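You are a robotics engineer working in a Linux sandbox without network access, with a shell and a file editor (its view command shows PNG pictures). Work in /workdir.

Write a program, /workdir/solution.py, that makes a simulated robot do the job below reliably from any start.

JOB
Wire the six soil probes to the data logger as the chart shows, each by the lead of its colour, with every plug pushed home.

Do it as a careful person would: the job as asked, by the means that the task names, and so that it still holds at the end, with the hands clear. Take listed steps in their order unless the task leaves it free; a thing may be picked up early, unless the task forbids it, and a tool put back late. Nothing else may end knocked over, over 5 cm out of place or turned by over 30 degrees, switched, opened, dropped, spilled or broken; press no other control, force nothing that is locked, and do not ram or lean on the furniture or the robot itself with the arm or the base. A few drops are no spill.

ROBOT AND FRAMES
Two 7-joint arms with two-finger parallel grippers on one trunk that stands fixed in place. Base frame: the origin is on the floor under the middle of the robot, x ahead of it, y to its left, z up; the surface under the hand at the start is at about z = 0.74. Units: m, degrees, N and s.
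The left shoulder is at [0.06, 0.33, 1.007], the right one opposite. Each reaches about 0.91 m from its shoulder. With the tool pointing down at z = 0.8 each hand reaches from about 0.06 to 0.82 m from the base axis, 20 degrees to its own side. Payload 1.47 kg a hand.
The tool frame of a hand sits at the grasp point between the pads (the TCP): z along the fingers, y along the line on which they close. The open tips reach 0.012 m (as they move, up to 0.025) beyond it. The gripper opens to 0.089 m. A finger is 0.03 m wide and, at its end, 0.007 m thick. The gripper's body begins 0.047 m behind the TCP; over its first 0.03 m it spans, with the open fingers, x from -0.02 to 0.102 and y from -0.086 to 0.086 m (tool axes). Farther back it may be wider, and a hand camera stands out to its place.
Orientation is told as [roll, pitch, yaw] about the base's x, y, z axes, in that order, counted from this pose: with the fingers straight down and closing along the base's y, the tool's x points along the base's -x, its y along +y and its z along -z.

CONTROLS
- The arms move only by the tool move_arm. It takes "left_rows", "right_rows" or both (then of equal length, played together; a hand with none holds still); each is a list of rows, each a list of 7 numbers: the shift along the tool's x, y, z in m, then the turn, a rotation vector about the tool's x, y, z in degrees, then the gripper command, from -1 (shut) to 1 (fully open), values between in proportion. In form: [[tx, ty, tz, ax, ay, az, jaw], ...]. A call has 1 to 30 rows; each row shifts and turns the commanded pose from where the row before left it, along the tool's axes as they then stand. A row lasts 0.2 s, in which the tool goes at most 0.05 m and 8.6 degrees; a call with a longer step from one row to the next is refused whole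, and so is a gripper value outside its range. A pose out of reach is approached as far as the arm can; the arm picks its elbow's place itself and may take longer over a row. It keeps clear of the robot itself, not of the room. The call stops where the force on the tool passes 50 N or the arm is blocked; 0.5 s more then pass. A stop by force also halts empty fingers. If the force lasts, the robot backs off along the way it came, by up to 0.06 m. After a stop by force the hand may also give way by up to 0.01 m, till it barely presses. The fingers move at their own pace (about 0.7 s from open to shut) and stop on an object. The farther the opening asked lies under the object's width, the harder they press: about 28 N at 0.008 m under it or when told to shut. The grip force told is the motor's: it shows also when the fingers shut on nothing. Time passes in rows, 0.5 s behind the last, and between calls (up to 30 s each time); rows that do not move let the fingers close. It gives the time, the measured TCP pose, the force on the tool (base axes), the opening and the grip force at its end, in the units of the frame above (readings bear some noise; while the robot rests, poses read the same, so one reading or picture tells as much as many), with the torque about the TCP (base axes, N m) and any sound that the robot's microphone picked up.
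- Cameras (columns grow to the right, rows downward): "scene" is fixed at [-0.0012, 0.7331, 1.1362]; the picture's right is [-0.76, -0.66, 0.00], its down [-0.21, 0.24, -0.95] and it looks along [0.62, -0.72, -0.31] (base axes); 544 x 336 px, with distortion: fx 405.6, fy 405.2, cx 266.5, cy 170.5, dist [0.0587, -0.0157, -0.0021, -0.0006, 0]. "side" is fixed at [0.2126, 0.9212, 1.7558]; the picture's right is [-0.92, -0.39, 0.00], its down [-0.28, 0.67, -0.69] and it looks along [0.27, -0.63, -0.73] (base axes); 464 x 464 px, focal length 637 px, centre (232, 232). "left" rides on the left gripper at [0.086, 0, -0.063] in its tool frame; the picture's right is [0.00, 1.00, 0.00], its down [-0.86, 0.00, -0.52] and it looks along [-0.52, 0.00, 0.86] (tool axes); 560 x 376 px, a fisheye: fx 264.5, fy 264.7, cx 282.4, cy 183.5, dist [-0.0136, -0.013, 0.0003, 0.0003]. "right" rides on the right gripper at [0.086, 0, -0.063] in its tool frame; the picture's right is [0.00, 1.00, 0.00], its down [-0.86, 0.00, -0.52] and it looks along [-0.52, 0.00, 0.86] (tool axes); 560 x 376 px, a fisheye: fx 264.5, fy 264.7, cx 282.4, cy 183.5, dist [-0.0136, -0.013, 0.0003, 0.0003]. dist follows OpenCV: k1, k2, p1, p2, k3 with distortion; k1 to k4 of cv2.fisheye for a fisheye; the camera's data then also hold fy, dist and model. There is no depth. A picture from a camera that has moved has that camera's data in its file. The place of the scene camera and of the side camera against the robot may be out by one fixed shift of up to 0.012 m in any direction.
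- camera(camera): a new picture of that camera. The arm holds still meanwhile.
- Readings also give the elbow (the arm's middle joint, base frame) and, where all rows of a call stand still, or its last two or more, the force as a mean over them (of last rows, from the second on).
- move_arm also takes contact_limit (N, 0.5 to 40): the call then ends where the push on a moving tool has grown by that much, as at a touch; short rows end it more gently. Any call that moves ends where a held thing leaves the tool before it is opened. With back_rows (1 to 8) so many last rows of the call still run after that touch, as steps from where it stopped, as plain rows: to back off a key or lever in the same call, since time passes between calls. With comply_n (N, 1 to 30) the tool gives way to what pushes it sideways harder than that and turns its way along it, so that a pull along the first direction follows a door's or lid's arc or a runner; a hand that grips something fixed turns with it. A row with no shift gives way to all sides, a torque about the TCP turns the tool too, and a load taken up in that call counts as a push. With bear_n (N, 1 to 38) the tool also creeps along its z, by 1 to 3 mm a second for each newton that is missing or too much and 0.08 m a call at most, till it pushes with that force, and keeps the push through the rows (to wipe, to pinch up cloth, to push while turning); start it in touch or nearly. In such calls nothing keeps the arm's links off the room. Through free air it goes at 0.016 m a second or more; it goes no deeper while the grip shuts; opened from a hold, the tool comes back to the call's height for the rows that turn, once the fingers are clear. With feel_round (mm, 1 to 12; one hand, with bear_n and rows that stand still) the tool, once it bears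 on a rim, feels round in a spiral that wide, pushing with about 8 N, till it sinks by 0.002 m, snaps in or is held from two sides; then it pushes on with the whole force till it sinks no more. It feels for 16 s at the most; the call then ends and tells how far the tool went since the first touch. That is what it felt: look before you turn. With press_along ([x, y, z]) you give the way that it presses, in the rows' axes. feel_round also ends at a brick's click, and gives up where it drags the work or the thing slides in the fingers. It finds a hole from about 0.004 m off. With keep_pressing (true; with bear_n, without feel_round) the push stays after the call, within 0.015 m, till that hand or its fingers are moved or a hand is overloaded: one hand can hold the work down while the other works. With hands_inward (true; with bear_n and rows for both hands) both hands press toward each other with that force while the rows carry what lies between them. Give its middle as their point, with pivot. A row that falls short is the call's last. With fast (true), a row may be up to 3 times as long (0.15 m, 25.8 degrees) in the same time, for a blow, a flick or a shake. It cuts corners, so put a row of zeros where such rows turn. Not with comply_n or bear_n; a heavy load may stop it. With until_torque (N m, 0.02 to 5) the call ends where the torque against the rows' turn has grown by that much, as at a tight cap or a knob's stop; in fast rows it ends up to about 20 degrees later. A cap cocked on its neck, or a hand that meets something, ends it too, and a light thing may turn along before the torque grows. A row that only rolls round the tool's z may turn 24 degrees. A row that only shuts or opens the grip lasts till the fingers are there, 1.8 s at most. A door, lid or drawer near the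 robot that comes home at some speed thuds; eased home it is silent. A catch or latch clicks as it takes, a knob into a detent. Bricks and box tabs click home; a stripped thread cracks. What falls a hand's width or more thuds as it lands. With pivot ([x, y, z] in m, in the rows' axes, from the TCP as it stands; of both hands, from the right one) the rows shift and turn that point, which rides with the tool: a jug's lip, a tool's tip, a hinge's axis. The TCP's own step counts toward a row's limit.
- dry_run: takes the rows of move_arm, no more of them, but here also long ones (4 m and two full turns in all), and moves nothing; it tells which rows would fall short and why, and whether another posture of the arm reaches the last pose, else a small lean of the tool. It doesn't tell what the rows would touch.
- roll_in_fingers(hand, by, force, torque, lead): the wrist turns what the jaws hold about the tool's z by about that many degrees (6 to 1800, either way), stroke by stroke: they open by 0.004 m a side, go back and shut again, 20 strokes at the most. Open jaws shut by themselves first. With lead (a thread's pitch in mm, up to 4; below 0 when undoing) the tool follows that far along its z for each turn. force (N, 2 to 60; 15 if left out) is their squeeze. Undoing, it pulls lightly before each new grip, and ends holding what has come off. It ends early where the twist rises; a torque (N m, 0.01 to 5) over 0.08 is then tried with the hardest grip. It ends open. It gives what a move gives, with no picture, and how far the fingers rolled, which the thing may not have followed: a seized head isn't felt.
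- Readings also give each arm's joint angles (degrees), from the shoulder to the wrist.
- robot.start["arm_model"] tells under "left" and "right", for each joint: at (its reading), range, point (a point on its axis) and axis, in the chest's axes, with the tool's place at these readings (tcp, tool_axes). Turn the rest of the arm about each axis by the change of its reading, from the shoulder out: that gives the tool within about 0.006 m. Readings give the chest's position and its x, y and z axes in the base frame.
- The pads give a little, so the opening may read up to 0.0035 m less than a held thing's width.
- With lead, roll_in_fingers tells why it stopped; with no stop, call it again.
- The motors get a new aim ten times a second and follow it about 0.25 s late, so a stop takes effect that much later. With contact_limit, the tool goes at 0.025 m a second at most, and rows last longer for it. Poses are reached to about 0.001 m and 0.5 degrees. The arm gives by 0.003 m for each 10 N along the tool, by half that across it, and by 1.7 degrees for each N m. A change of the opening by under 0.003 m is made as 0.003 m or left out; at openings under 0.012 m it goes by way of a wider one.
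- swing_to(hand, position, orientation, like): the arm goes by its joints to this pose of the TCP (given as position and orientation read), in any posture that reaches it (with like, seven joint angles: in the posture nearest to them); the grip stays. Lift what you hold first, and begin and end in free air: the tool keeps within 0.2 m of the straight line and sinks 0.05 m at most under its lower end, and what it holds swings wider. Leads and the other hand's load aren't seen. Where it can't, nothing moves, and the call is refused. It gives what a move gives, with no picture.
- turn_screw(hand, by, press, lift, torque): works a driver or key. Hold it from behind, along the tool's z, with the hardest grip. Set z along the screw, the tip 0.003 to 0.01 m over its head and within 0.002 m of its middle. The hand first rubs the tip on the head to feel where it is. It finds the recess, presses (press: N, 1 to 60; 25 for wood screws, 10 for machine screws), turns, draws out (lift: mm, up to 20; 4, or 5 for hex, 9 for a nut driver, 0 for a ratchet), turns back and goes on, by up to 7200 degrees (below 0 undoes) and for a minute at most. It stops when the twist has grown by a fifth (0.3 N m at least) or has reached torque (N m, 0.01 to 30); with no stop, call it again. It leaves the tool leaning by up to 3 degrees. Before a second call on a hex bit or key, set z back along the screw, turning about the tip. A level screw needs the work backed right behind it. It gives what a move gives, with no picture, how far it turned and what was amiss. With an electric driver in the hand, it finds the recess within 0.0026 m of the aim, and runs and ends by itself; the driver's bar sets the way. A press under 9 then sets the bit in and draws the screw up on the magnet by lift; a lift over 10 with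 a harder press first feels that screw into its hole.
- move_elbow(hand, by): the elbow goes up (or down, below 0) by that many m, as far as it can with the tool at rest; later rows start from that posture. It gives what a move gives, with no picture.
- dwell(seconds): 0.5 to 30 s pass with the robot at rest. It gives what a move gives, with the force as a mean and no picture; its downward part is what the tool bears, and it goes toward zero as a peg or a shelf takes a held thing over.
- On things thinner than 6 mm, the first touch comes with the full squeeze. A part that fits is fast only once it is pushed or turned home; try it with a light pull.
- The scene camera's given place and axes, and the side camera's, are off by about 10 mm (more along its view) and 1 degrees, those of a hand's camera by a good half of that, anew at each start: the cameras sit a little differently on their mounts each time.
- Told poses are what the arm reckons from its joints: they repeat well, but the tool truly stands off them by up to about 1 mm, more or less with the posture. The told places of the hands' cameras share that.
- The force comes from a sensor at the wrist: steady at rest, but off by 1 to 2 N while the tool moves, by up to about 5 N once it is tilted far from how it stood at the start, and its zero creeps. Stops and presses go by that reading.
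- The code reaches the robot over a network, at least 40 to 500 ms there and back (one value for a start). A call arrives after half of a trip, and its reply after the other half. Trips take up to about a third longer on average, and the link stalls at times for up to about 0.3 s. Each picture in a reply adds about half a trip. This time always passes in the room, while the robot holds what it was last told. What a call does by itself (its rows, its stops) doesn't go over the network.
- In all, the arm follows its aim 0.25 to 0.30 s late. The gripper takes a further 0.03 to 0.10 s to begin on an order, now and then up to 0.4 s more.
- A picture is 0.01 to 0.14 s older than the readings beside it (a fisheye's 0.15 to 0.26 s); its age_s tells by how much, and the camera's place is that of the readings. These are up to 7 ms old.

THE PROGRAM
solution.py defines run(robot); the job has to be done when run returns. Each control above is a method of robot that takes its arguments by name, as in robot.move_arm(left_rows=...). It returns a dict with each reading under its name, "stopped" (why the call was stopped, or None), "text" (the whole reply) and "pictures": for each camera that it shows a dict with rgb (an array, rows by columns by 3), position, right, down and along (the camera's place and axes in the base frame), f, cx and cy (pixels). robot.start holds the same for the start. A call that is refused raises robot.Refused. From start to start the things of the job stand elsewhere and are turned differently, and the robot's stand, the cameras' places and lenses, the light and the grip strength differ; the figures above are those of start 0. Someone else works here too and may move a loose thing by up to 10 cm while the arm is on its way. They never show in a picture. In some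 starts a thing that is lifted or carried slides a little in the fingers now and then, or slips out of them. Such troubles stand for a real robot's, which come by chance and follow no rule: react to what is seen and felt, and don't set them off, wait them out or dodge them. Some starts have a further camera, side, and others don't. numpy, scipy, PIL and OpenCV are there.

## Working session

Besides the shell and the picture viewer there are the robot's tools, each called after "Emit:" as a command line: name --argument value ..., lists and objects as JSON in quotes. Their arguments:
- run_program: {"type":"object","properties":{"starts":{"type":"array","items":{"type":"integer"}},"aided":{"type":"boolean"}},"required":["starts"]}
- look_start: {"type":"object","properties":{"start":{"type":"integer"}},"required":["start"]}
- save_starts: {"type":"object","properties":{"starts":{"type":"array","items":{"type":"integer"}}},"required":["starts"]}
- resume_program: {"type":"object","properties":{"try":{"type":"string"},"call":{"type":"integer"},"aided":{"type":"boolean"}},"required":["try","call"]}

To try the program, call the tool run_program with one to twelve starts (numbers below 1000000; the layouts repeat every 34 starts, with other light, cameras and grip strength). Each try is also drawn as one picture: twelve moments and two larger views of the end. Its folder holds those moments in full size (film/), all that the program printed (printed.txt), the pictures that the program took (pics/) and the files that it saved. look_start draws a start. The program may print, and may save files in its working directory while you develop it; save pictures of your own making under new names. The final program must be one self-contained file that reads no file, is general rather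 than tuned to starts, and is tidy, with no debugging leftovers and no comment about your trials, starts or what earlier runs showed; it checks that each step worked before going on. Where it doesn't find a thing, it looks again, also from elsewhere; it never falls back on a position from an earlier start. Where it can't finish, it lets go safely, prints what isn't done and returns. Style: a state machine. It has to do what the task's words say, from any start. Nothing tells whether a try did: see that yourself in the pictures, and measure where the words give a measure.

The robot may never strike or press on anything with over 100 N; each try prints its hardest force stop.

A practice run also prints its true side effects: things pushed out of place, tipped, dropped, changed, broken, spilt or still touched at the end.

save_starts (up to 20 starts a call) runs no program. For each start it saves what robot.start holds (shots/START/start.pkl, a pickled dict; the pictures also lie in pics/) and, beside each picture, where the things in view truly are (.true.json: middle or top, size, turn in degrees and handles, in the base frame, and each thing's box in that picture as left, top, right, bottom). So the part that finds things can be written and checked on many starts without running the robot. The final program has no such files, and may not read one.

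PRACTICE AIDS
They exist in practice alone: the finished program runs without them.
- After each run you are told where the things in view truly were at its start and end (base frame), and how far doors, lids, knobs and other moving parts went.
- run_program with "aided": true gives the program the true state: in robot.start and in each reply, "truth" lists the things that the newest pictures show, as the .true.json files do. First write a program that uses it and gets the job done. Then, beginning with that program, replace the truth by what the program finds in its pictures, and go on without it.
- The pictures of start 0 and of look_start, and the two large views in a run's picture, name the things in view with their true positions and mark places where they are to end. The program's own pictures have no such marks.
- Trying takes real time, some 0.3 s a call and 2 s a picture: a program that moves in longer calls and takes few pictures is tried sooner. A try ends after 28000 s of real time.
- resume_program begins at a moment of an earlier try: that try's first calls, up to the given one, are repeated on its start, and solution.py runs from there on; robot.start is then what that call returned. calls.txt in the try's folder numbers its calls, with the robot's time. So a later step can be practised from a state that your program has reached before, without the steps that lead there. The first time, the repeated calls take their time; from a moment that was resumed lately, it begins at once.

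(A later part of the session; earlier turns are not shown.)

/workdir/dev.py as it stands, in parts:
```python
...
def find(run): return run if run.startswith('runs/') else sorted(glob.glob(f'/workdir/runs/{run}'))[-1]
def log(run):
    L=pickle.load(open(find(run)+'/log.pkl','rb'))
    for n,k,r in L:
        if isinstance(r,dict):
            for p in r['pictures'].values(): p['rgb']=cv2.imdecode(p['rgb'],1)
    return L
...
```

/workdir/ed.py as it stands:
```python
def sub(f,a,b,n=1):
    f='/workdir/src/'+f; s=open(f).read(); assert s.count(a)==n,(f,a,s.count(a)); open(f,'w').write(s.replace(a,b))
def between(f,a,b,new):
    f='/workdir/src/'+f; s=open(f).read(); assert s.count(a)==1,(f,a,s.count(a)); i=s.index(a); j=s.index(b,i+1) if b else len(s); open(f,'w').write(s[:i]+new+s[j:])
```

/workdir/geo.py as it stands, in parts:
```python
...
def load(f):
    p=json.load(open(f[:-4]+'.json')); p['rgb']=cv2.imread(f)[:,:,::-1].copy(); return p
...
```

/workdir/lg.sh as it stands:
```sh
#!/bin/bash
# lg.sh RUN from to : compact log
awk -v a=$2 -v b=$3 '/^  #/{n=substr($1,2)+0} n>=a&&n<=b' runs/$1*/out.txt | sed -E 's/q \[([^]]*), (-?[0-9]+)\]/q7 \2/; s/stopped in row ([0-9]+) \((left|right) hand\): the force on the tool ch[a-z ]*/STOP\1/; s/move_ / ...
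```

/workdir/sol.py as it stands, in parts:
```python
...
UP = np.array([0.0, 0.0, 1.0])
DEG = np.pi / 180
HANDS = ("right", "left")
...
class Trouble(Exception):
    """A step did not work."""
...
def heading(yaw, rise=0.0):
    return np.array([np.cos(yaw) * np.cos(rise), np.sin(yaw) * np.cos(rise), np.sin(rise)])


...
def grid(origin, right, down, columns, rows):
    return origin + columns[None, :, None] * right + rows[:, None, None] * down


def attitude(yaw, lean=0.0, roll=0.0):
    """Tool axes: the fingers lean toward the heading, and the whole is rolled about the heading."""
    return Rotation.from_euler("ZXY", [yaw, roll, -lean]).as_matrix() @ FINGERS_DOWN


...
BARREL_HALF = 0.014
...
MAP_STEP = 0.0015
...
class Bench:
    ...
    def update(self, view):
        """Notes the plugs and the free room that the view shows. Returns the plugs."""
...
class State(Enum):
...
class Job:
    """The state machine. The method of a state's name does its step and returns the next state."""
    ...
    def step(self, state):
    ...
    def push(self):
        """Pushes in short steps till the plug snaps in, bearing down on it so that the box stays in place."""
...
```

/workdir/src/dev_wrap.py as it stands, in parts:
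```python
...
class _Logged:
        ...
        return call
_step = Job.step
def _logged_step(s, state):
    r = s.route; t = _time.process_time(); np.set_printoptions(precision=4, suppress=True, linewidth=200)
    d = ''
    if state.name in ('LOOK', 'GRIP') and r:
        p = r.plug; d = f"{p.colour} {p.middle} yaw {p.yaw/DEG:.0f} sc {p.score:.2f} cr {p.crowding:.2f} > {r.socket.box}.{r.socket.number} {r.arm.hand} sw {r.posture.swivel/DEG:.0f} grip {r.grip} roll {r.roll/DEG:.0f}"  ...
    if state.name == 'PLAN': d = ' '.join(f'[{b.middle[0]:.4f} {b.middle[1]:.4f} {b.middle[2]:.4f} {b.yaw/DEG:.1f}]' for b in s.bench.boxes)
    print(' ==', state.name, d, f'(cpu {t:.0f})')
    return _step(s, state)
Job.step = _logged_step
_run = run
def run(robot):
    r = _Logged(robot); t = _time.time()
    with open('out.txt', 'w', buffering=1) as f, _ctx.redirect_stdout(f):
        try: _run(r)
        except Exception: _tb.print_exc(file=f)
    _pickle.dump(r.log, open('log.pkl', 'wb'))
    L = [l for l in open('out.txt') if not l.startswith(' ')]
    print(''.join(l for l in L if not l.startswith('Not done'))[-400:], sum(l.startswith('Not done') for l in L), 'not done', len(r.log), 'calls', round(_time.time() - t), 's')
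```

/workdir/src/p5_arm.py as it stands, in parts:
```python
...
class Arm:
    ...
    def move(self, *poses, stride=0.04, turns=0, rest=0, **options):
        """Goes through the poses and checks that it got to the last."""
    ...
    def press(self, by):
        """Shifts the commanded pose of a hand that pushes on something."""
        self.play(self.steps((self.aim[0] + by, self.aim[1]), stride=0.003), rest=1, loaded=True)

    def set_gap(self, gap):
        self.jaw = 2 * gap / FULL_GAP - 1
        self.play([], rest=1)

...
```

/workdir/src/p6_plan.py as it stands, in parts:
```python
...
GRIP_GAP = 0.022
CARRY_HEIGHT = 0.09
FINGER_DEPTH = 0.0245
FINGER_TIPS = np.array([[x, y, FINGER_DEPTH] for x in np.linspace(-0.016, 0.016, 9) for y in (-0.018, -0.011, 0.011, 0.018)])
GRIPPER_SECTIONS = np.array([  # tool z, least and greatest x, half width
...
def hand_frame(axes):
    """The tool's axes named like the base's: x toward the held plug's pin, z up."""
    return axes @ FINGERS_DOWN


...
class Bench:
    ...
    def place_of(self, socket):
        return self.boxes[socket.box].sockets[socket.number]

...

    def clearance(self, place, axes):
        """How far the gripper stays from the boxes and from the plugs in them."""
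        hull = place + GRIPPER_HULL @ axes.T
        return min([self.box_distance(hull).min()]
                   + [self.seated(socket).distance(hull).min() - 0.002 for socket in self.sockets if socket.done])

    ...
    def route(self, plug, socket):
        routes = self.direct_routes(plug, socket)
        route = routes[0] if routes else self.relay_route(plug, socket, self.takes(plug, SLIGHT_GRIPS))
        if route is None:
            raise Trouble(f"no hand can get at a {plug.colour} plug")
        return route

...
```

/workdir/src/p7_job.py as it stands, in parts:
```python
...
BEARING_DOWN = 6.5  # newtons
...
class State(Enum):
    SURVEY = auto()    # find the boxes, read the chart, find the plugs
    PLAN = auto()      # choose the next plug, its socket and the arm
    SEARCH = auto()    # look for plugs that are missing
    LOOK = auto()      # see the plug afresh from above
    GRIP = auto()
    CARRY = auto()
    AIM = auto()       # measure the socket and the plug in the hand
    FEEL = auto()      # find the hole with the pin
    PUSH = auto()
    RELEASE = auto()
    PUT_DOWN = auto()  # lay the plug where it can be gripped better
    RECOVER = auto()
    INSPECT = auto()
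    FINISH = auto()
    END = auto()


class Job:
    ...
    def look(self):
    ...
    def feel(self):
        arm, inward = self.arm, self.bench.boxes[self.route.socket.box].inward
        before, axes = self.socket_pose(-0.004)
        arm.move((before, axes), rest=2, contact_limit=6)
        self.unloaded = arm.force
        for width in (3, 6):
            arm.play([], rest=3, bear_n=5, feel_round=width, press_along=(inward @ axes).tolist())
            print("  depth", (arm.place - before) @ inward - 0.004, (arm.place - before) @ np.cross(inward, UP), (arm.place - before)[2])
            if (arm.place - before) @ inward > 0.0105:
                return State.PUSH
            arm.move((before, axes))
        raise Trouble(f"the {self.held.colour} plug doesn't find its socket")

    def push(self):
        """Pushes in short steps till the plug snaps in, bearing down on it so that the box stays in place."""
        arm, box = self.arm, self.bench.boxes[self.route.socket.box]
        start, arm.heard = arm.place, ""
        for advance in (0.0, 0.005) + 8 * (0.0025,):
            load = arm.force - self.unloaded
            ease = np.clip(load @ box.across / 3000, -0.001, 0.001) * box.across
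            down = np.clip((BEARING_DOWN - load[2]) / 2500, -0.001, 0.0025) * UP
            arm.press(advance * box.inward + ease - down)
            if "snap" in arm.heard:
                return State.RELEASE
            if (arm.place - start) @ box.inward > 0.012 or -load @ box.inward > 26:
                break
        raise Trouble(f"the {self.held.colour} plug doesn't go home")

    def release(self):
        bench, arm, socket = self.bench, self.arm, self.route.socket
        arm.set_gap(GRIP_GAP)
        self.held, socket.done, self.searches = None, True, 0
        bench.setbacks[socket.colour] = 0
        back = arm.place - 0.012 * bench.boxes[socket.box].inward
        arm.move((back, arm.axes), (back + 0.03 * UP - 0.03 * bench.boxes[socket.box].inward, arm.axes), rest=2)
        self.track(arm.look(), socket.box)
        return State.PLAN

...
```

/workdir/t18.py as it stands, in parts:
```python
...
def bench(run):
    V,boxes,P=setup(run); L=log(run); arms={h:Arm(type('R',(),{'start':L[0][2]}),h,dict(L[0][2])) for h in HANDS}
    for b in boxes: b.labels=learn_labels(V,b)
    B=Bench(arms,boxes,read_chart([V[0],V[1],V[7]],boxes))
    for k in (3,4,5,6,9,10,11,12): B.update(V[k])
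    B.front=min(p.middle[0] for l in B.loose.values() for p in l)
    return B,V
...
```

```bash
cd /workdir && ./lg.sh 022_start29 76 90 130;  ./lg.sh 022_start25 98 112 130
```

```text
  #76 l 2 [0.5634 0.2695 0.804] [-0.7 -2.0 -1.5] q7 142 F [-14.9 2.7 4.8] gap 0.0128 t 165.1 
  #77 l 2 [0.5656 0.2698 0.8033] [-0.7 -2.1 -1.7] q7 141 F [-15.8 2.2 6.5] gap 0.0128 t 166.3 
PUSH: the yellow plug doesn't go home
 == RECOVER  (cpu 27)
  #78 l 1 [0.562 0.2696 0.8039] [-0.9 -2.6 -1.6] q7 141 F [-9.6 -0.6 4.0] gap 0.0128 t 167.7 >> STOP1
 == PUT_DOWN  (cpu 27)
  #79 l 11 [0.5621 0.2694 0.8043] [-0.7 -2.0 -1.6] q7 142 F [-2.2 0.2 -0.8] gap 0.0128 t 169.0 >> STOP1
PUT_DOWN: the left arm was stopped on its way
 == RECOVER  (cpu 27)
  #80 l 1 [0.5318 0.2702 0.8036] [-0.7 -2.2 -1.6] q7 140 F [0.0 -0.1 -0.1] gap 0.0128 t 170.9 
  #81 l 21 [0.5317 0.2699 0.7665] [-0.7 -2.1 -1.6] q7 139 F [0.1 0.2 0.1] gap 0.0128 t 176.0 >> STOP21
  #82 l 1 [0.5316 0.2699 0.7664] [-0.7 -2.1 -1.6] q7 139 F [0.0 0.1 -0.2] gap 0.0229 t 177.1 
  #83 l 5 [0.5311 0.2693 0.9305] [-0.7 -2.2 -1.6] q7 146 F [-0.2 -0.2 0.1] gap 0.0223 t 178.9 
  #84 camera left
 == PLAN [0.6118 0.4318 0.7837 0.1] [0.5787 0.1547 0.7842 -1.6] [0.5743 -0.1113 0.7848 -9.9] (cpu 28)
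 == LOOK yellow [0.5196 0.2548 0.7459] yaw -70 sc 1.00 cr 0.00 > 1.0 left sw -60 grip (5 0 7) roll 0 (cpu 32)
  #85 l 12 [0.516 0.2632 0.9293] [0.1 -5.0 -70.0] q7 82 F [0.0 -0.3 -0.2] gap 0.0223 t 186.9 
  #86 camera left
 == GRIP yellow [0.5222 0.2547 0.746 ] yaw -68 sc 0.97 cr 0.00 > 1.0 left sw -60 grip (5 0 7) roll 0 (cpu 33)
  #87 l 3 [0.5187 0.263 0.865] [0.0 -4.9 -67.9] q7 80 F [0.3 0.3 -0.4] gap 0.0223 t 189.4 
  #88 l 4 [0.5187 0.2625 0.8048] [0.1 -4.9 -68.0] q7 76 F [0.1 -0.1 -0.3] gap 0.0223 t 192.9 
  #89 camera left
  #90 l 1 [0.5187 0.2622 0.7825] [0.0 -5.0 -68.0] q7 75 F [0.0 0.2 -0.1] gap 0.0223 t 195.0 
  #98 l 2 [0.5876 0.1948 0.8037] [-0.8 -3.6 7.5] q7 160 F [-16.6 -1.8 6.6] gap 0.0127 t 225.0 
  #99 l 2 [0.5892 0.1945 0.8034] [-0.8 -3.5 7.5] q7 160 F [-16.3 -3.4 5.5] gap 0.0127 t 226.2 
  #100 l 2 [0.5915 0.1946 0.803] [-0.9 -3.4 7.6] q7 160 F [-17.0 -3.7 5.3] gap 0.0127 t 227.3 
  #101 l 2 [0.5942 0.194 0.8028] [-0.9 -3.3 7.7] q7 161 F [-17.8 -4.1 4.9] gap 0.0127 t 228.5 
  #102 l 2 [0.5975 0.1939 0.8023] [-1.0 -3.3 7.8] q7 161 F [-14.6 -4.7 4.3] gap 0.0127 t 229.6 
PUSH: the green plug doesn't go home
 == RECOVER  (cpu 26)
  #103 l 1 [0.5961 0.194 0.8026] [-1.1 -4.0 7.9] q7 161 F [-3.0 -1.7 0.0] gap 0.0127 t 231.0 >> STOP1
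 == PUT_DOWN  (cpu 26)
  #104 l 11 [0.5952 0.1944 0.8033] [-1.1 -3.9 7.8] q7 161 F [-4.4 -2.0 1.6] gap 0.0127 t 232.3 >> STOP1
PUT_DOWN: the left arm was stopped on its way
 == RECOVER  (cpu 26)
  #105 l 1 [0.5938 0.194 0.8028] [-1.1 -4.0 7.7] q7 160 F [-3.9 -1.9 0.2] gap 0.0127 t 233.6 >> STOP1
  #106 l 20 [0.5941 0.194 0.8028] [-1.1 -4.0 7.7] q7 161 F [-3.5 -2.2 0.5] gap 0.0127 t 234.8 >> STOP3
  #107 l 1 [0.5945 0.1952 0.803] [-1.1 -4.0 7.7] q7 160 F [-0.8 -0.3 -0.2] gap 0.0224 t 235.9 
  #108 l 4 [0.5949 0.196 0.9306] [-0.7 -4.1 7.6] q7 165 F [-0.3 -0.3 -0.3] gap 0.0224 t 237.5 
  #109 camera left
 == PLAN [0.6046 0.2682 0.7844 7.6] [0.6481 0.0068 0.7843 -1.7] [0.6244 -0.2621 0.7850 -11.1] (cpu 26)
 == LOOK green [0.5971 0.1283 0.7458] yaw -90 sc 1.00 cr 0.01 > 0.2 left sw -60 grip (0 12 7) roll 0 spot [0.5581 0.0908 0.7458] -
  #110 l 17 [0.5923 0.1353 0.9296] [12.0 0.3 -90.0] q7 78 F [-0.3 -0.5 -0.3] gap 0.0224 t 245.1 
  #111 camera left
 == GRIP green [0.5972 0.1296 0.7458] yaw -89 sc 1.01 cr 0.04 > 0.2 left sw -60 grip (0 12 7) roll 0 spot [0.5581 0.0908 0.7458] -
  #112 l 3 [0.5929 0.1368 0.8666] [11.9 0.3 -88.8] q7 77 F [-0.4 -0.5 -0.4] gap 0.0224 t 248.3 
```

```bash
cd /workdir
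python - <<'E'
from ed import *
sub('dev_wrap.py',"""    print(' ==', state.name, d, f'(cpu {t:.0f})')
""","""    print(' ==', state.name, d, f'(cpu {t:.0f})')
    _snap(s, state)
""")
sub('dev_wrap.py',"""_step = Job.step
""","""import os as _os, zlib as _zlib, io as _io
class _P(_pickle.Pickler):
    def persistent_id(s, o):
        if isinstance(o, _Logged): return 'robot'
        if isinstance(o, dict) and 'left_position' in o: return 'readings'
        if isinstance(o, np.ndarray) and o.dtype == float and o.ndim == 3 and o.shape[1] > 200: return ('points', o[0, 0].copy(), o.shape)
        if isinstance(o, State): return ('state', o.name)
        if isinstance(o, type) and o.__module__ == Job.__module__: return ('class', o.__name__)
class _U(_pickle.Unpickler):
    def persistent_load(s, p):
        if p == 'robot': return s.robot
        if p == 'readings': return s.readings
        if p[0] == 'state': return State[p[1]]
        if p[0] == 'class': return globals()[p[1]]
        return grid(p[1], heading(0), heading(np.pi / 2), np.arange(p[2][1]) * MAP_STEP, np.arange(p[2][0]) * MAP_STEP)
def _snap(job, state):
    _os.makedirs('snap', exist_ok=True); b = _io.BytesIO(); _P(b).dump((job, state, {k: v for k, v in job.arm.readings.items() if k != 'pictures'}.items().__repr__() and list((k, v) for k, v in job.arm.readings.items() if k != 'pictures')))
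    open(f'snap/{len(job.arm.robot.log) - 1}.pkl', 'wb').write(_zlib.compress(b.getvalue(), 1))
def _unsnap(robot, run, call):
    u = _U(_io.BytesIO(_zlib.decompress(open(f'/workdir/runs/{run}/snap/{call}.pkl', 'rb').read()))); u.robot = robot; u.readings = {}
    job, state, items = u.load(); u.readings.update(items); return job, state
_step = Job.step
""")
sub('dev_wrap.py',"{k: v for k, v in job.arm.readings.items() if k != 'pictures'}.items().__repr__() and ","")
sub('dev_wrap.py',"""_run = run
def run(robot):
    r = _Logged(robot); t = _time.time()
""","""_run = run
if 'RESUME' in globals():
    def _run(robot):
        job, state = _unsnap(robot, *RESUME[:2]); robot.log += [robot.log[0]] * RESUME[1]; n = 0
        while state is not State.END and n < RESUME[2]: state = job.step(state); n += 1
def run(robot):
    r = _Logged(robot); t = _time.time()
""")
E
cat > build.sh <<'E'
#!/bin/bash
cd /workdir
cat src/p[1-9]*.py > sol.py
if [ "$1" = final ]; then cp sol.py solution.py
elif [ "$1" = resume ]; then (cat sol.py; echo "RESUME = ('$2', $3, ${4:-9999})"; cat src/dev_wrap.py) > solution.py
elif [ -n "$1" ]; then cat sol.py $1 src/dev_wrap.py > solution.py
else cat sol.py src/dev_wrap.py > solution.py; fi
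python -m py_compile solution.py
E
cat > replay.py <<'E'
import sys, os, shutil
from dev import *
import solution as S
run=find(sys.argv[1]); L=log(sys.argv[1]); upto=int(sys.argv[2]) if len(sys.argv)>2 else len(L)
class Done(BaseException): pass
class R:
    start=L[0][2]; i=0
    class Refused(Exception): pass
    def __getattr__(s,n):
        def f(**k):
            s.i+=1
            if s.i>=min(len(L),upto+1): raise Done
            assert L[s.i][0]==n,(s.i,n,L[s.i][0])
            if isinstance(L[s.i][2],str): raise s.Refused(L[s.i][2])
            return L[s.i][2]
        return f
os.chdir(run); r=S._Logged(R())
try:
    with S._ctx.redirect_stdout(open('/tmp/replay.txt','w')): S._run(r)
except Done: pass
print(len(r.log))
E
./build.sh; (python replay.py 022_start29 & python replay.py 022_start36; wait; python replay.py 022_start25 & python replay.py 022_start0; wait); du -sh runs/022_start29/snap; ls runs/022_start29/snap | sort -n | head -12 | paste -sd' '
python - <<'E'
from dev import *
for r in ('022_start36','022_start25','022_start29','022_start0'):
    L=log(r); print(r,{h:sorted({x[2][h+'_finger_force'] for x in L if isinstance(x[2],dict) and 0.012<x[2].get(h+'_finger_gap',1)<0.0135})[::4] for h in HANDS})
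E
```

```text
178
280
205
282
21M	runs/022_start29/snap
0.pkl 35.pkl 40.pkl 48.pkl 51.pkl 57.pkl 66.pkl 67.pkl 68.pkl 70.pkl 77.pkl 78.pkl
022_start36 {'right': [27.1, 27.5, 27.9, 28.3], 'left': []}
022_start25 {'right': [27.3, 27.9, 28.4], 'left': [27.0, 27.7, 28.1]}
022_start29 {'right': [], 'left': [23.4, 23.9, 24.3]}
022_start0 {'right': [27.3, 27.8, 28.6], 'left': [27.3, 27.7, 28.1, 28.5]}
```

```bash
cd /workdir && python - <<'E'
from ed import *
f='p7_job.py'
sub(f,'''    PUSH = auto()
''','''    REGRIP = auto()    # take hold behind the barrel, which would slide in the fingers under the push
    PUSH = auto()
''')
sub(f,'''> 0.0105:
                return State.PUSH''','''> 0.0105:
                return State.REGRIP''')
between(f,'    def push(','    def release','''    def regrip(self):
        arm, socket = self.arm, self.route.socket
        box = self.bench.boxes[socket.box]
        aside = (arm.place + hand_frame(arm.axes) @ self.held.tip - self.bench.place_of(socket)) @ box.across
        place, axes = self.bench.push_pose(socket, self.route.roll)
        arm.set_gap(GRIP_GAP)
        self.held = None
        arm.move((place + aside * box.across, axes), rest=2, contact_limit=6)
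        self.unloaded = arm.force
        arm.set_gap(0)
        return State.PUSH

    def push(self):
        """Pushes in short steps till the plug snaps in, bearing down on it so that the box stays in place."""
        arm, box = self.arm, self.bench.boxes[self.route.socket.box]
        start, arm.heard = arm.place, ""
        for advance in (0.002, 0.004) + 8 * (0.0025,):
            load = arm.force - self.unloaded
            ease = np.clip(load @ box.across / 3000, -0.001, 0.001) * box.across
            down = np.clip((BEARING_DOWN - load[2]) / 2500, -0.001, 0.0025) * UP
            arm.press(advance * box.inward + ease - down)
            if "snap" in arm.heard:
                return State.RELEASE
            if (arm.place - start) @ box.inward > 0.013 or -load @ box.inward > 28:
                break
        raise Trouble(f"the {self.route.socket.colour} plug doesn't go home")

''')
sub(f,'''        back = arm.place - 0.012 * bench.boxes[socket.box].inward
        arm.move((back, arm.axes), (back + 0.03 * UP - 0.03 * bench.boxes[socket.box].inward, arm.axes), rest=2)
''','''        inward = bench.boxes[socket.box].inward
        arm.aim = arm.pose
        arm.move((arm.place - 0.003 * inward, arm.axes), (arm.place + 0.04 * UP - 0.02 * inward, arm.axes), rest=2)
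''')
sub('p6_plan.py','''    def clearance(''','''    def push_pose(self, socket, roll):
        """The pose with the fingers round the boot of a plug that is in its socket up to the catch."""
        box = self.boxes[socket.box]
        axes = attitude(box.yaw, 0, roll)
        back = CATCH_TRAVEL + 2 * BARREL_HALF + 0.002 + FINGER_HALF_WIDTH
        return self.place_of(socket) - back * box.inward - 0.013 * axes[:, 2], axes

    def clearance(''')
sub('p6_plan.py','''FINGER_DEPTH = 0.0245
''','''CATCH_TRAVEL = 0.005  # the last part of the way into a socket, which takes a firm push
FINGER_DEPTH = 0.0245
FINGER_HALF_WIDTH = 0.015
''')
E
cat > x_exp.py <<'E'


def run(robot):
    job, state = _unsnap(robot, *{29: ('022_start29', 70), 36: ('022_start36', 69), 25: ('022_start25', 95)}[ST]); state = State.REGRIP
    for k in range(3):
        state = job.step(state); job.arm.look()
    print(job.bench.boxes[job.route.socket.box].middle, job.bench.boxes[job.route.socket.box].yaw / DEG)
E
(cat x_exp.py; echo "ST = 29") > x1.py; ./build.sh x1.py
```

```text
(no output)
```

Emit:
resume_program --try "022_start29" --call 70

```text
start 29: the program ran to its end; ended at 176 s after 16 calls; force stops 0; side effects: none; picture: runs/023_start29/film.png
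truly, at the start (base frame, m): probe lead middle [0.387, 0.315, 0.744]; probe plug middle [0.321, 0.168, 0.746], turned 4.0 degrees; probe plug middle [0.361, 0.156, 0.746], turned 19.0 degrees; probe lead middle [0.466, 0.474, 0.743]; probe plug middle [0.433, 0.317, 0.747], turned -45.0 degrees; probe plug middle [0.471, 0.314, 0.746], turned 132.0 degrees; probe lead middle [0.38, 0.313, 0.744]; probe plug middle [0.433, 0.164, 0.746], turned -158.0 degrees; probe plug middle [0.469, 0.177, 0.746], turned -158.0 degrees; probe lead middle [0.377, -0.094, 0.743]; probe plug middle [0.337, 0.068, 0.746], turned -172.0 degrees; probe plug middle [0.375, 0.06, 0.746], turned 6.0 degrees; probe lead middle [0.446, -0.118, 0.742]; probe plug middle [0.419, 0.041, 0.746], turned 127.0 degrees; probe plug middle [0.456, 0.043, 0.746], turned 25.0 degrees; probe lead middle [0.52, -0.099, 0.742]
truly, at the end (base frame, m): probe lead middle [0.387, 0.315, 0.743]; probe plug middle [0.321, 0.168, 0.746], turned 36.0 degrees; probe plug middle [0.36, 0.156, 0.747], turned 166.0 degrees; probe lead middle [0.468, 0.407, 0.75]; probe plug middle [0.428, 0.303, 0.747], turned -6.0 degrees; probe plug middle [0.579, 0.271, 0.784], turned 110.0 degrees; probe lead middle [0.38, 0.313, 0.744]; probe plug middle [0.433, 0.164, 0.746], turned -158.0 degrees; probe plug middle [0.469, 0.177, 0.746], turned -158.0 degrees; probe lead middle [0.377, -0.094, 0.743]; probe plug middle [0.337, 0.068, 0.746], turned -172.0 degrees; probe plug middle [0.375, 0.06, 0.746], turned 6.0 degrees; probe lead middle [0.446, -0.118, 0.742]; probe plug middle [0.419, 0.041, 0.746], turned 127.0 degrees; probe plug middle [0.456, 0.043, 0.746], turned 25.0 degrees; probe lead middle [0.521,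 -0.098, 0.743]
PUSH: the yellow plug doesn't go home
[0.5787 0.1547 0.7842] -1.629826166920842
 0 not done 17 calls 22 s
```

```bash
cd /workdir && ./lg.sh 023 0 30 130; (cat x_exp.py; echo "ST = 36") > x1.py; ./build.sh x1.py
```

```text
 == REGRIP  (cpu 1)
  #1 l 1 [0.5533 0.268 0.807] [-0.8 -2.8 -1.6] q7 141 F [-0.3 0.0 -0.3] gap 0.0216 t 159.4 
  #2 l 3 [0.5321 0.2682 0.7973] [0.0 -0.3 -1.7] q7 141 F [0.1 -0.1 -0.2] gap 0.0216 t 161.5 
  #3 l 1 [0.5323 0.268 0.7973] [0.0 -0.3 -1.7] q7 141 F [0.3 -0.4 -0.2] gap 0.0076 t 162.6 
  #4 camera left
 == PUSH  (cpu 1)
  #5 l 3 [0.532 0.2685 0.7956] [0.0 -0.2 -1.7] q7 141 F [-6.9 -0.7 4.0] gap 0.0076 t 164.2 
  #6 l 3 [0.5327 0.2687 0.7948] [-0.1 0.2 -1.6] q7 141 F [-15.2 -0.5 8.0] gap 0.0076 t 165.5 
  #7 l 2 [0.5353 0.2697 0.7949] [0.0 0.3 -1.5] q7 141 F [-14.5 0.9 6.4] gap 0.0076 t 166.6 
  #8 l 2 [0.5373 0.2699 0.7949] [0.0 0.3 -1.4] q7 142 F [-15.5 1.9 6.5] gap 0.0076 t 167.7 
  #9 l 2 [0.5404 0.2705 0.7948] [0.0 0.3 -1.4] q7 142 F [-14.4 1.9 6.5] gap 0.0076 t 168.8 
  #10 l 2 [0.5425 0.2711 0.7951] [0.1 0.3 -1.4] q7 142 F [-13.6 2.2 4.7] gap 0.0076 t 170.0 
  #11 l 2 [0.5487 0.2714 0.7951] [0.1 -0.1 -1.5] q7 142 F [-7.4 2.5 4.3] gap 0.0076 t 171.1 
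PUSH: the yellow plug doesn't go home
  #12 camera left
 == RECOVER  (cpu 1)
  #13 l 1 [0.5487 0.2714 0.7953] [0.1 0.0 -1.5] q7 142 F [0.0 0.1 -0.2] gap 0.022 t 172.9 
  #14 l 4 [0.5502 0.269 0.9294] [0.1 -0.1 -1.5] q7 147 F [-0.2 -0.3 0.1] gap 0.022 t 174.4 
  #15 camera left
  #16 camera left
[0.5787 0.1547 0.7842] -1.629826166920842
```

Emit:
resume_program --try "022_start36" --call 69

```text
start 36: the program ran to its end; ended at 195 s after 15 calls; force stops 0; side effects: none; picture: runs/024_start36/film.png
truly, at the start (base frame, m): probe lead middle [0.486, 0.359, 0.744]; probe plug middle [0.382, 0.238, 0.746], turned 153.0 degrees; probe plug middle [0.417, 0.213, 0.747], turned 171.0 degrees; probe lead middle [0.459, 0.228, 0.742]; probe plug middle [0.431, 0.065, 0.746], turned 30.0 degrees; probe plug middle [0.469, 0.072, 0.746], turned 18.0 degrees; probe lead middle [0.551, 0.283, 0.745]; probe plug middle [0.547, 0.123, 0.746], turned -1.0 degrees; probe plug middle [0.58, 0.128, 0.746], turned 7.0 degrees; probe lead middle [0.357, -0.219, 0.742]; probe plug middle [0.375, -0.059, 0.746], turned -13.0 degrees; probe plug middle [0.412, -0.068, 0.746], turned -13.0 degrees; probe lead middle [0.481, -0.295, 0.742]; probe plug middle [0.482, -0.134, 0.746], turned 3.0 degrees; probe plug middle [0.52, -0.139, 0.746], turned 150.0 degrees; probe lead middle [0.554, -0.21, 0.742]
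truly, at the end (base frame, m): probe lead middle [0.486, 0.359, 0.744]; probe plug middle [0.382, 0.238, 0.746], turned 153.0 degrees; probe plug middle [0.417, 0.213, 0.747], turned 171.0 degrees; probe lead middle [0.459, 0.228, 0.742]; probe plug middle [0.431, 0.065, 0.746], turned 30.0 degrees; probe plug middle [0.469, 0.072, 0.746], turned 18.0 degrees; probe lead middle [0.551, 0.283, 0.745]; probe plug middle [0.547, 0.123, 0.746], turned -1.0 degrees; probe plug middle [0.58, 0.128, 0.746], turned 7.0 degrees; probe lead middle [0.357, -0.219, 0.742]; probe plug middle [0.375, -0.059, 0.746], turned -13.0 degrees; probe plug middle [0.412, -0.068, 0.746], turned -13.0 degrees; probe lead middle [0.481, -0.295, 0.742]; probe plug middle [0.482, -0.134, 0.746], turned 3.0 degrees; probe plug middle [0.52, -0.139, 0.746], turned -6.0 degrees; probe lead middle [0.552, -0.284, 0.751]
PUSH: the purple plug doesn't go home
[ 0.6612 -0.2136  0.785 ] -0.6815291483976624
 0 not done 16 calls 20 s
```

```bash
cd /workdir && ./lg.sh 024 0 30 130
```

```text
 == REGRIP  (cpu 1)
  #1 r 1 [0.6303 -0.2837 0.8045] [-0.3 -11.2 -2.5] q7 144 F [0.0 -0.9 -0.2] gap 0.0216 t 177.3 
  #2 r 4 [0.6103 -0.2844 0.7978] [0.0 -0.1 -0.8] q7 147 F [-0.3 -0.2 0.5] gap 0.0216 t 179.4 
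  #3 r 1 [0.6102 -0.2846 0.7977] [0.0 -0.1 -0.8] q7 147 F [-0.3 -0.3 0.6] gap 0.0075 t 180.6 
  #4 camera right
 == PUSH  (cpu 1)
  #5 r 3 [0.6102 -0.2844 0.7964] [0.0 0.0 -0.8] q7 147 F [-7.3 0.1 3.8] gap 0.0075 t 182.5 
  #6 r 3 [0.6114 -0.2852 0.7949] [0.1 0.3 -0.8] q7 147 F [-15.7 0.4 6.7] gap 0.0075 t 184.0 
  #7 r 2 [0.6136 -0.2863 0.7947] [0.0 0.4 -0.9] q7 147 F [-16.2 -0.4 6.8] gap 0.0075 t 185.2 
  #8 r 2 [0.6157 -0.2866 0.7945] [-0.1 0.4 -1.0] q7 147 F [-17.7 -1.4 6.8] gap 0.0075 t 186.5 
  #9 r 2 [0.6185 -0.2874 0.7946] [-0.1 0.4 -1.0] q7 147 F [-17.0 -1.1 6.3] gap 0.0075 t 187.7 
  #10 r 2 [0.6237 -0.2885 0.7951] [-0.2 0.1 -1.0] q7 148 F [-9.1 -2.9 4.5] gap 0.0075 t 189.0 
PUSH: the purple plug doesn't go home
  #11 camera right
 == RECOVER  (cpu 1)
  #12 r 1 [0.6236 -0.2884 0.7955] [-0.2 0.0 -1.0] q7 148 F [-0.3 0.2 0.3] gap 0.0219 t 191.2 
  #13 r 4 [0.6269 -0.286 0.9287] [-0.2 0.0 -0.6] q7 152 F [-0.3 0.0 0.2] gap 0.0219 t 192.8 
  #14 camera right
  #15 camera right
[ 0.6612 -0.2136  0.785 ] -0.6815291483976624
```

```bash
cd /workdir && ls && wc -l src/*
```

```text
__pycache__
build.sh
cam.py
dev.py
ed.py
geo.py
kin.py
lg.sh
mont.py
old
pics
replay.py
runs
shots
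show.py
sock.py
sol.py
solution.py
src
start0
t11.py
t12.py
t13.py
t14.py
t15.py
t16.py
t17.py
t18.py
t19.py
v
x1.py
x_exp.py
x_shape.py
x_survey.py
xb.py
   70 src/dev_wrap.py
  108 src/p1_geometry.py
  204 src/p2_sockets.py
  170 src/p3_plugs.py
   78 src/p4_chart.py
  221 src/p5_arm.py
  241 src/p6_plan.py
  324 src/p7_job.py
 1416 total
```

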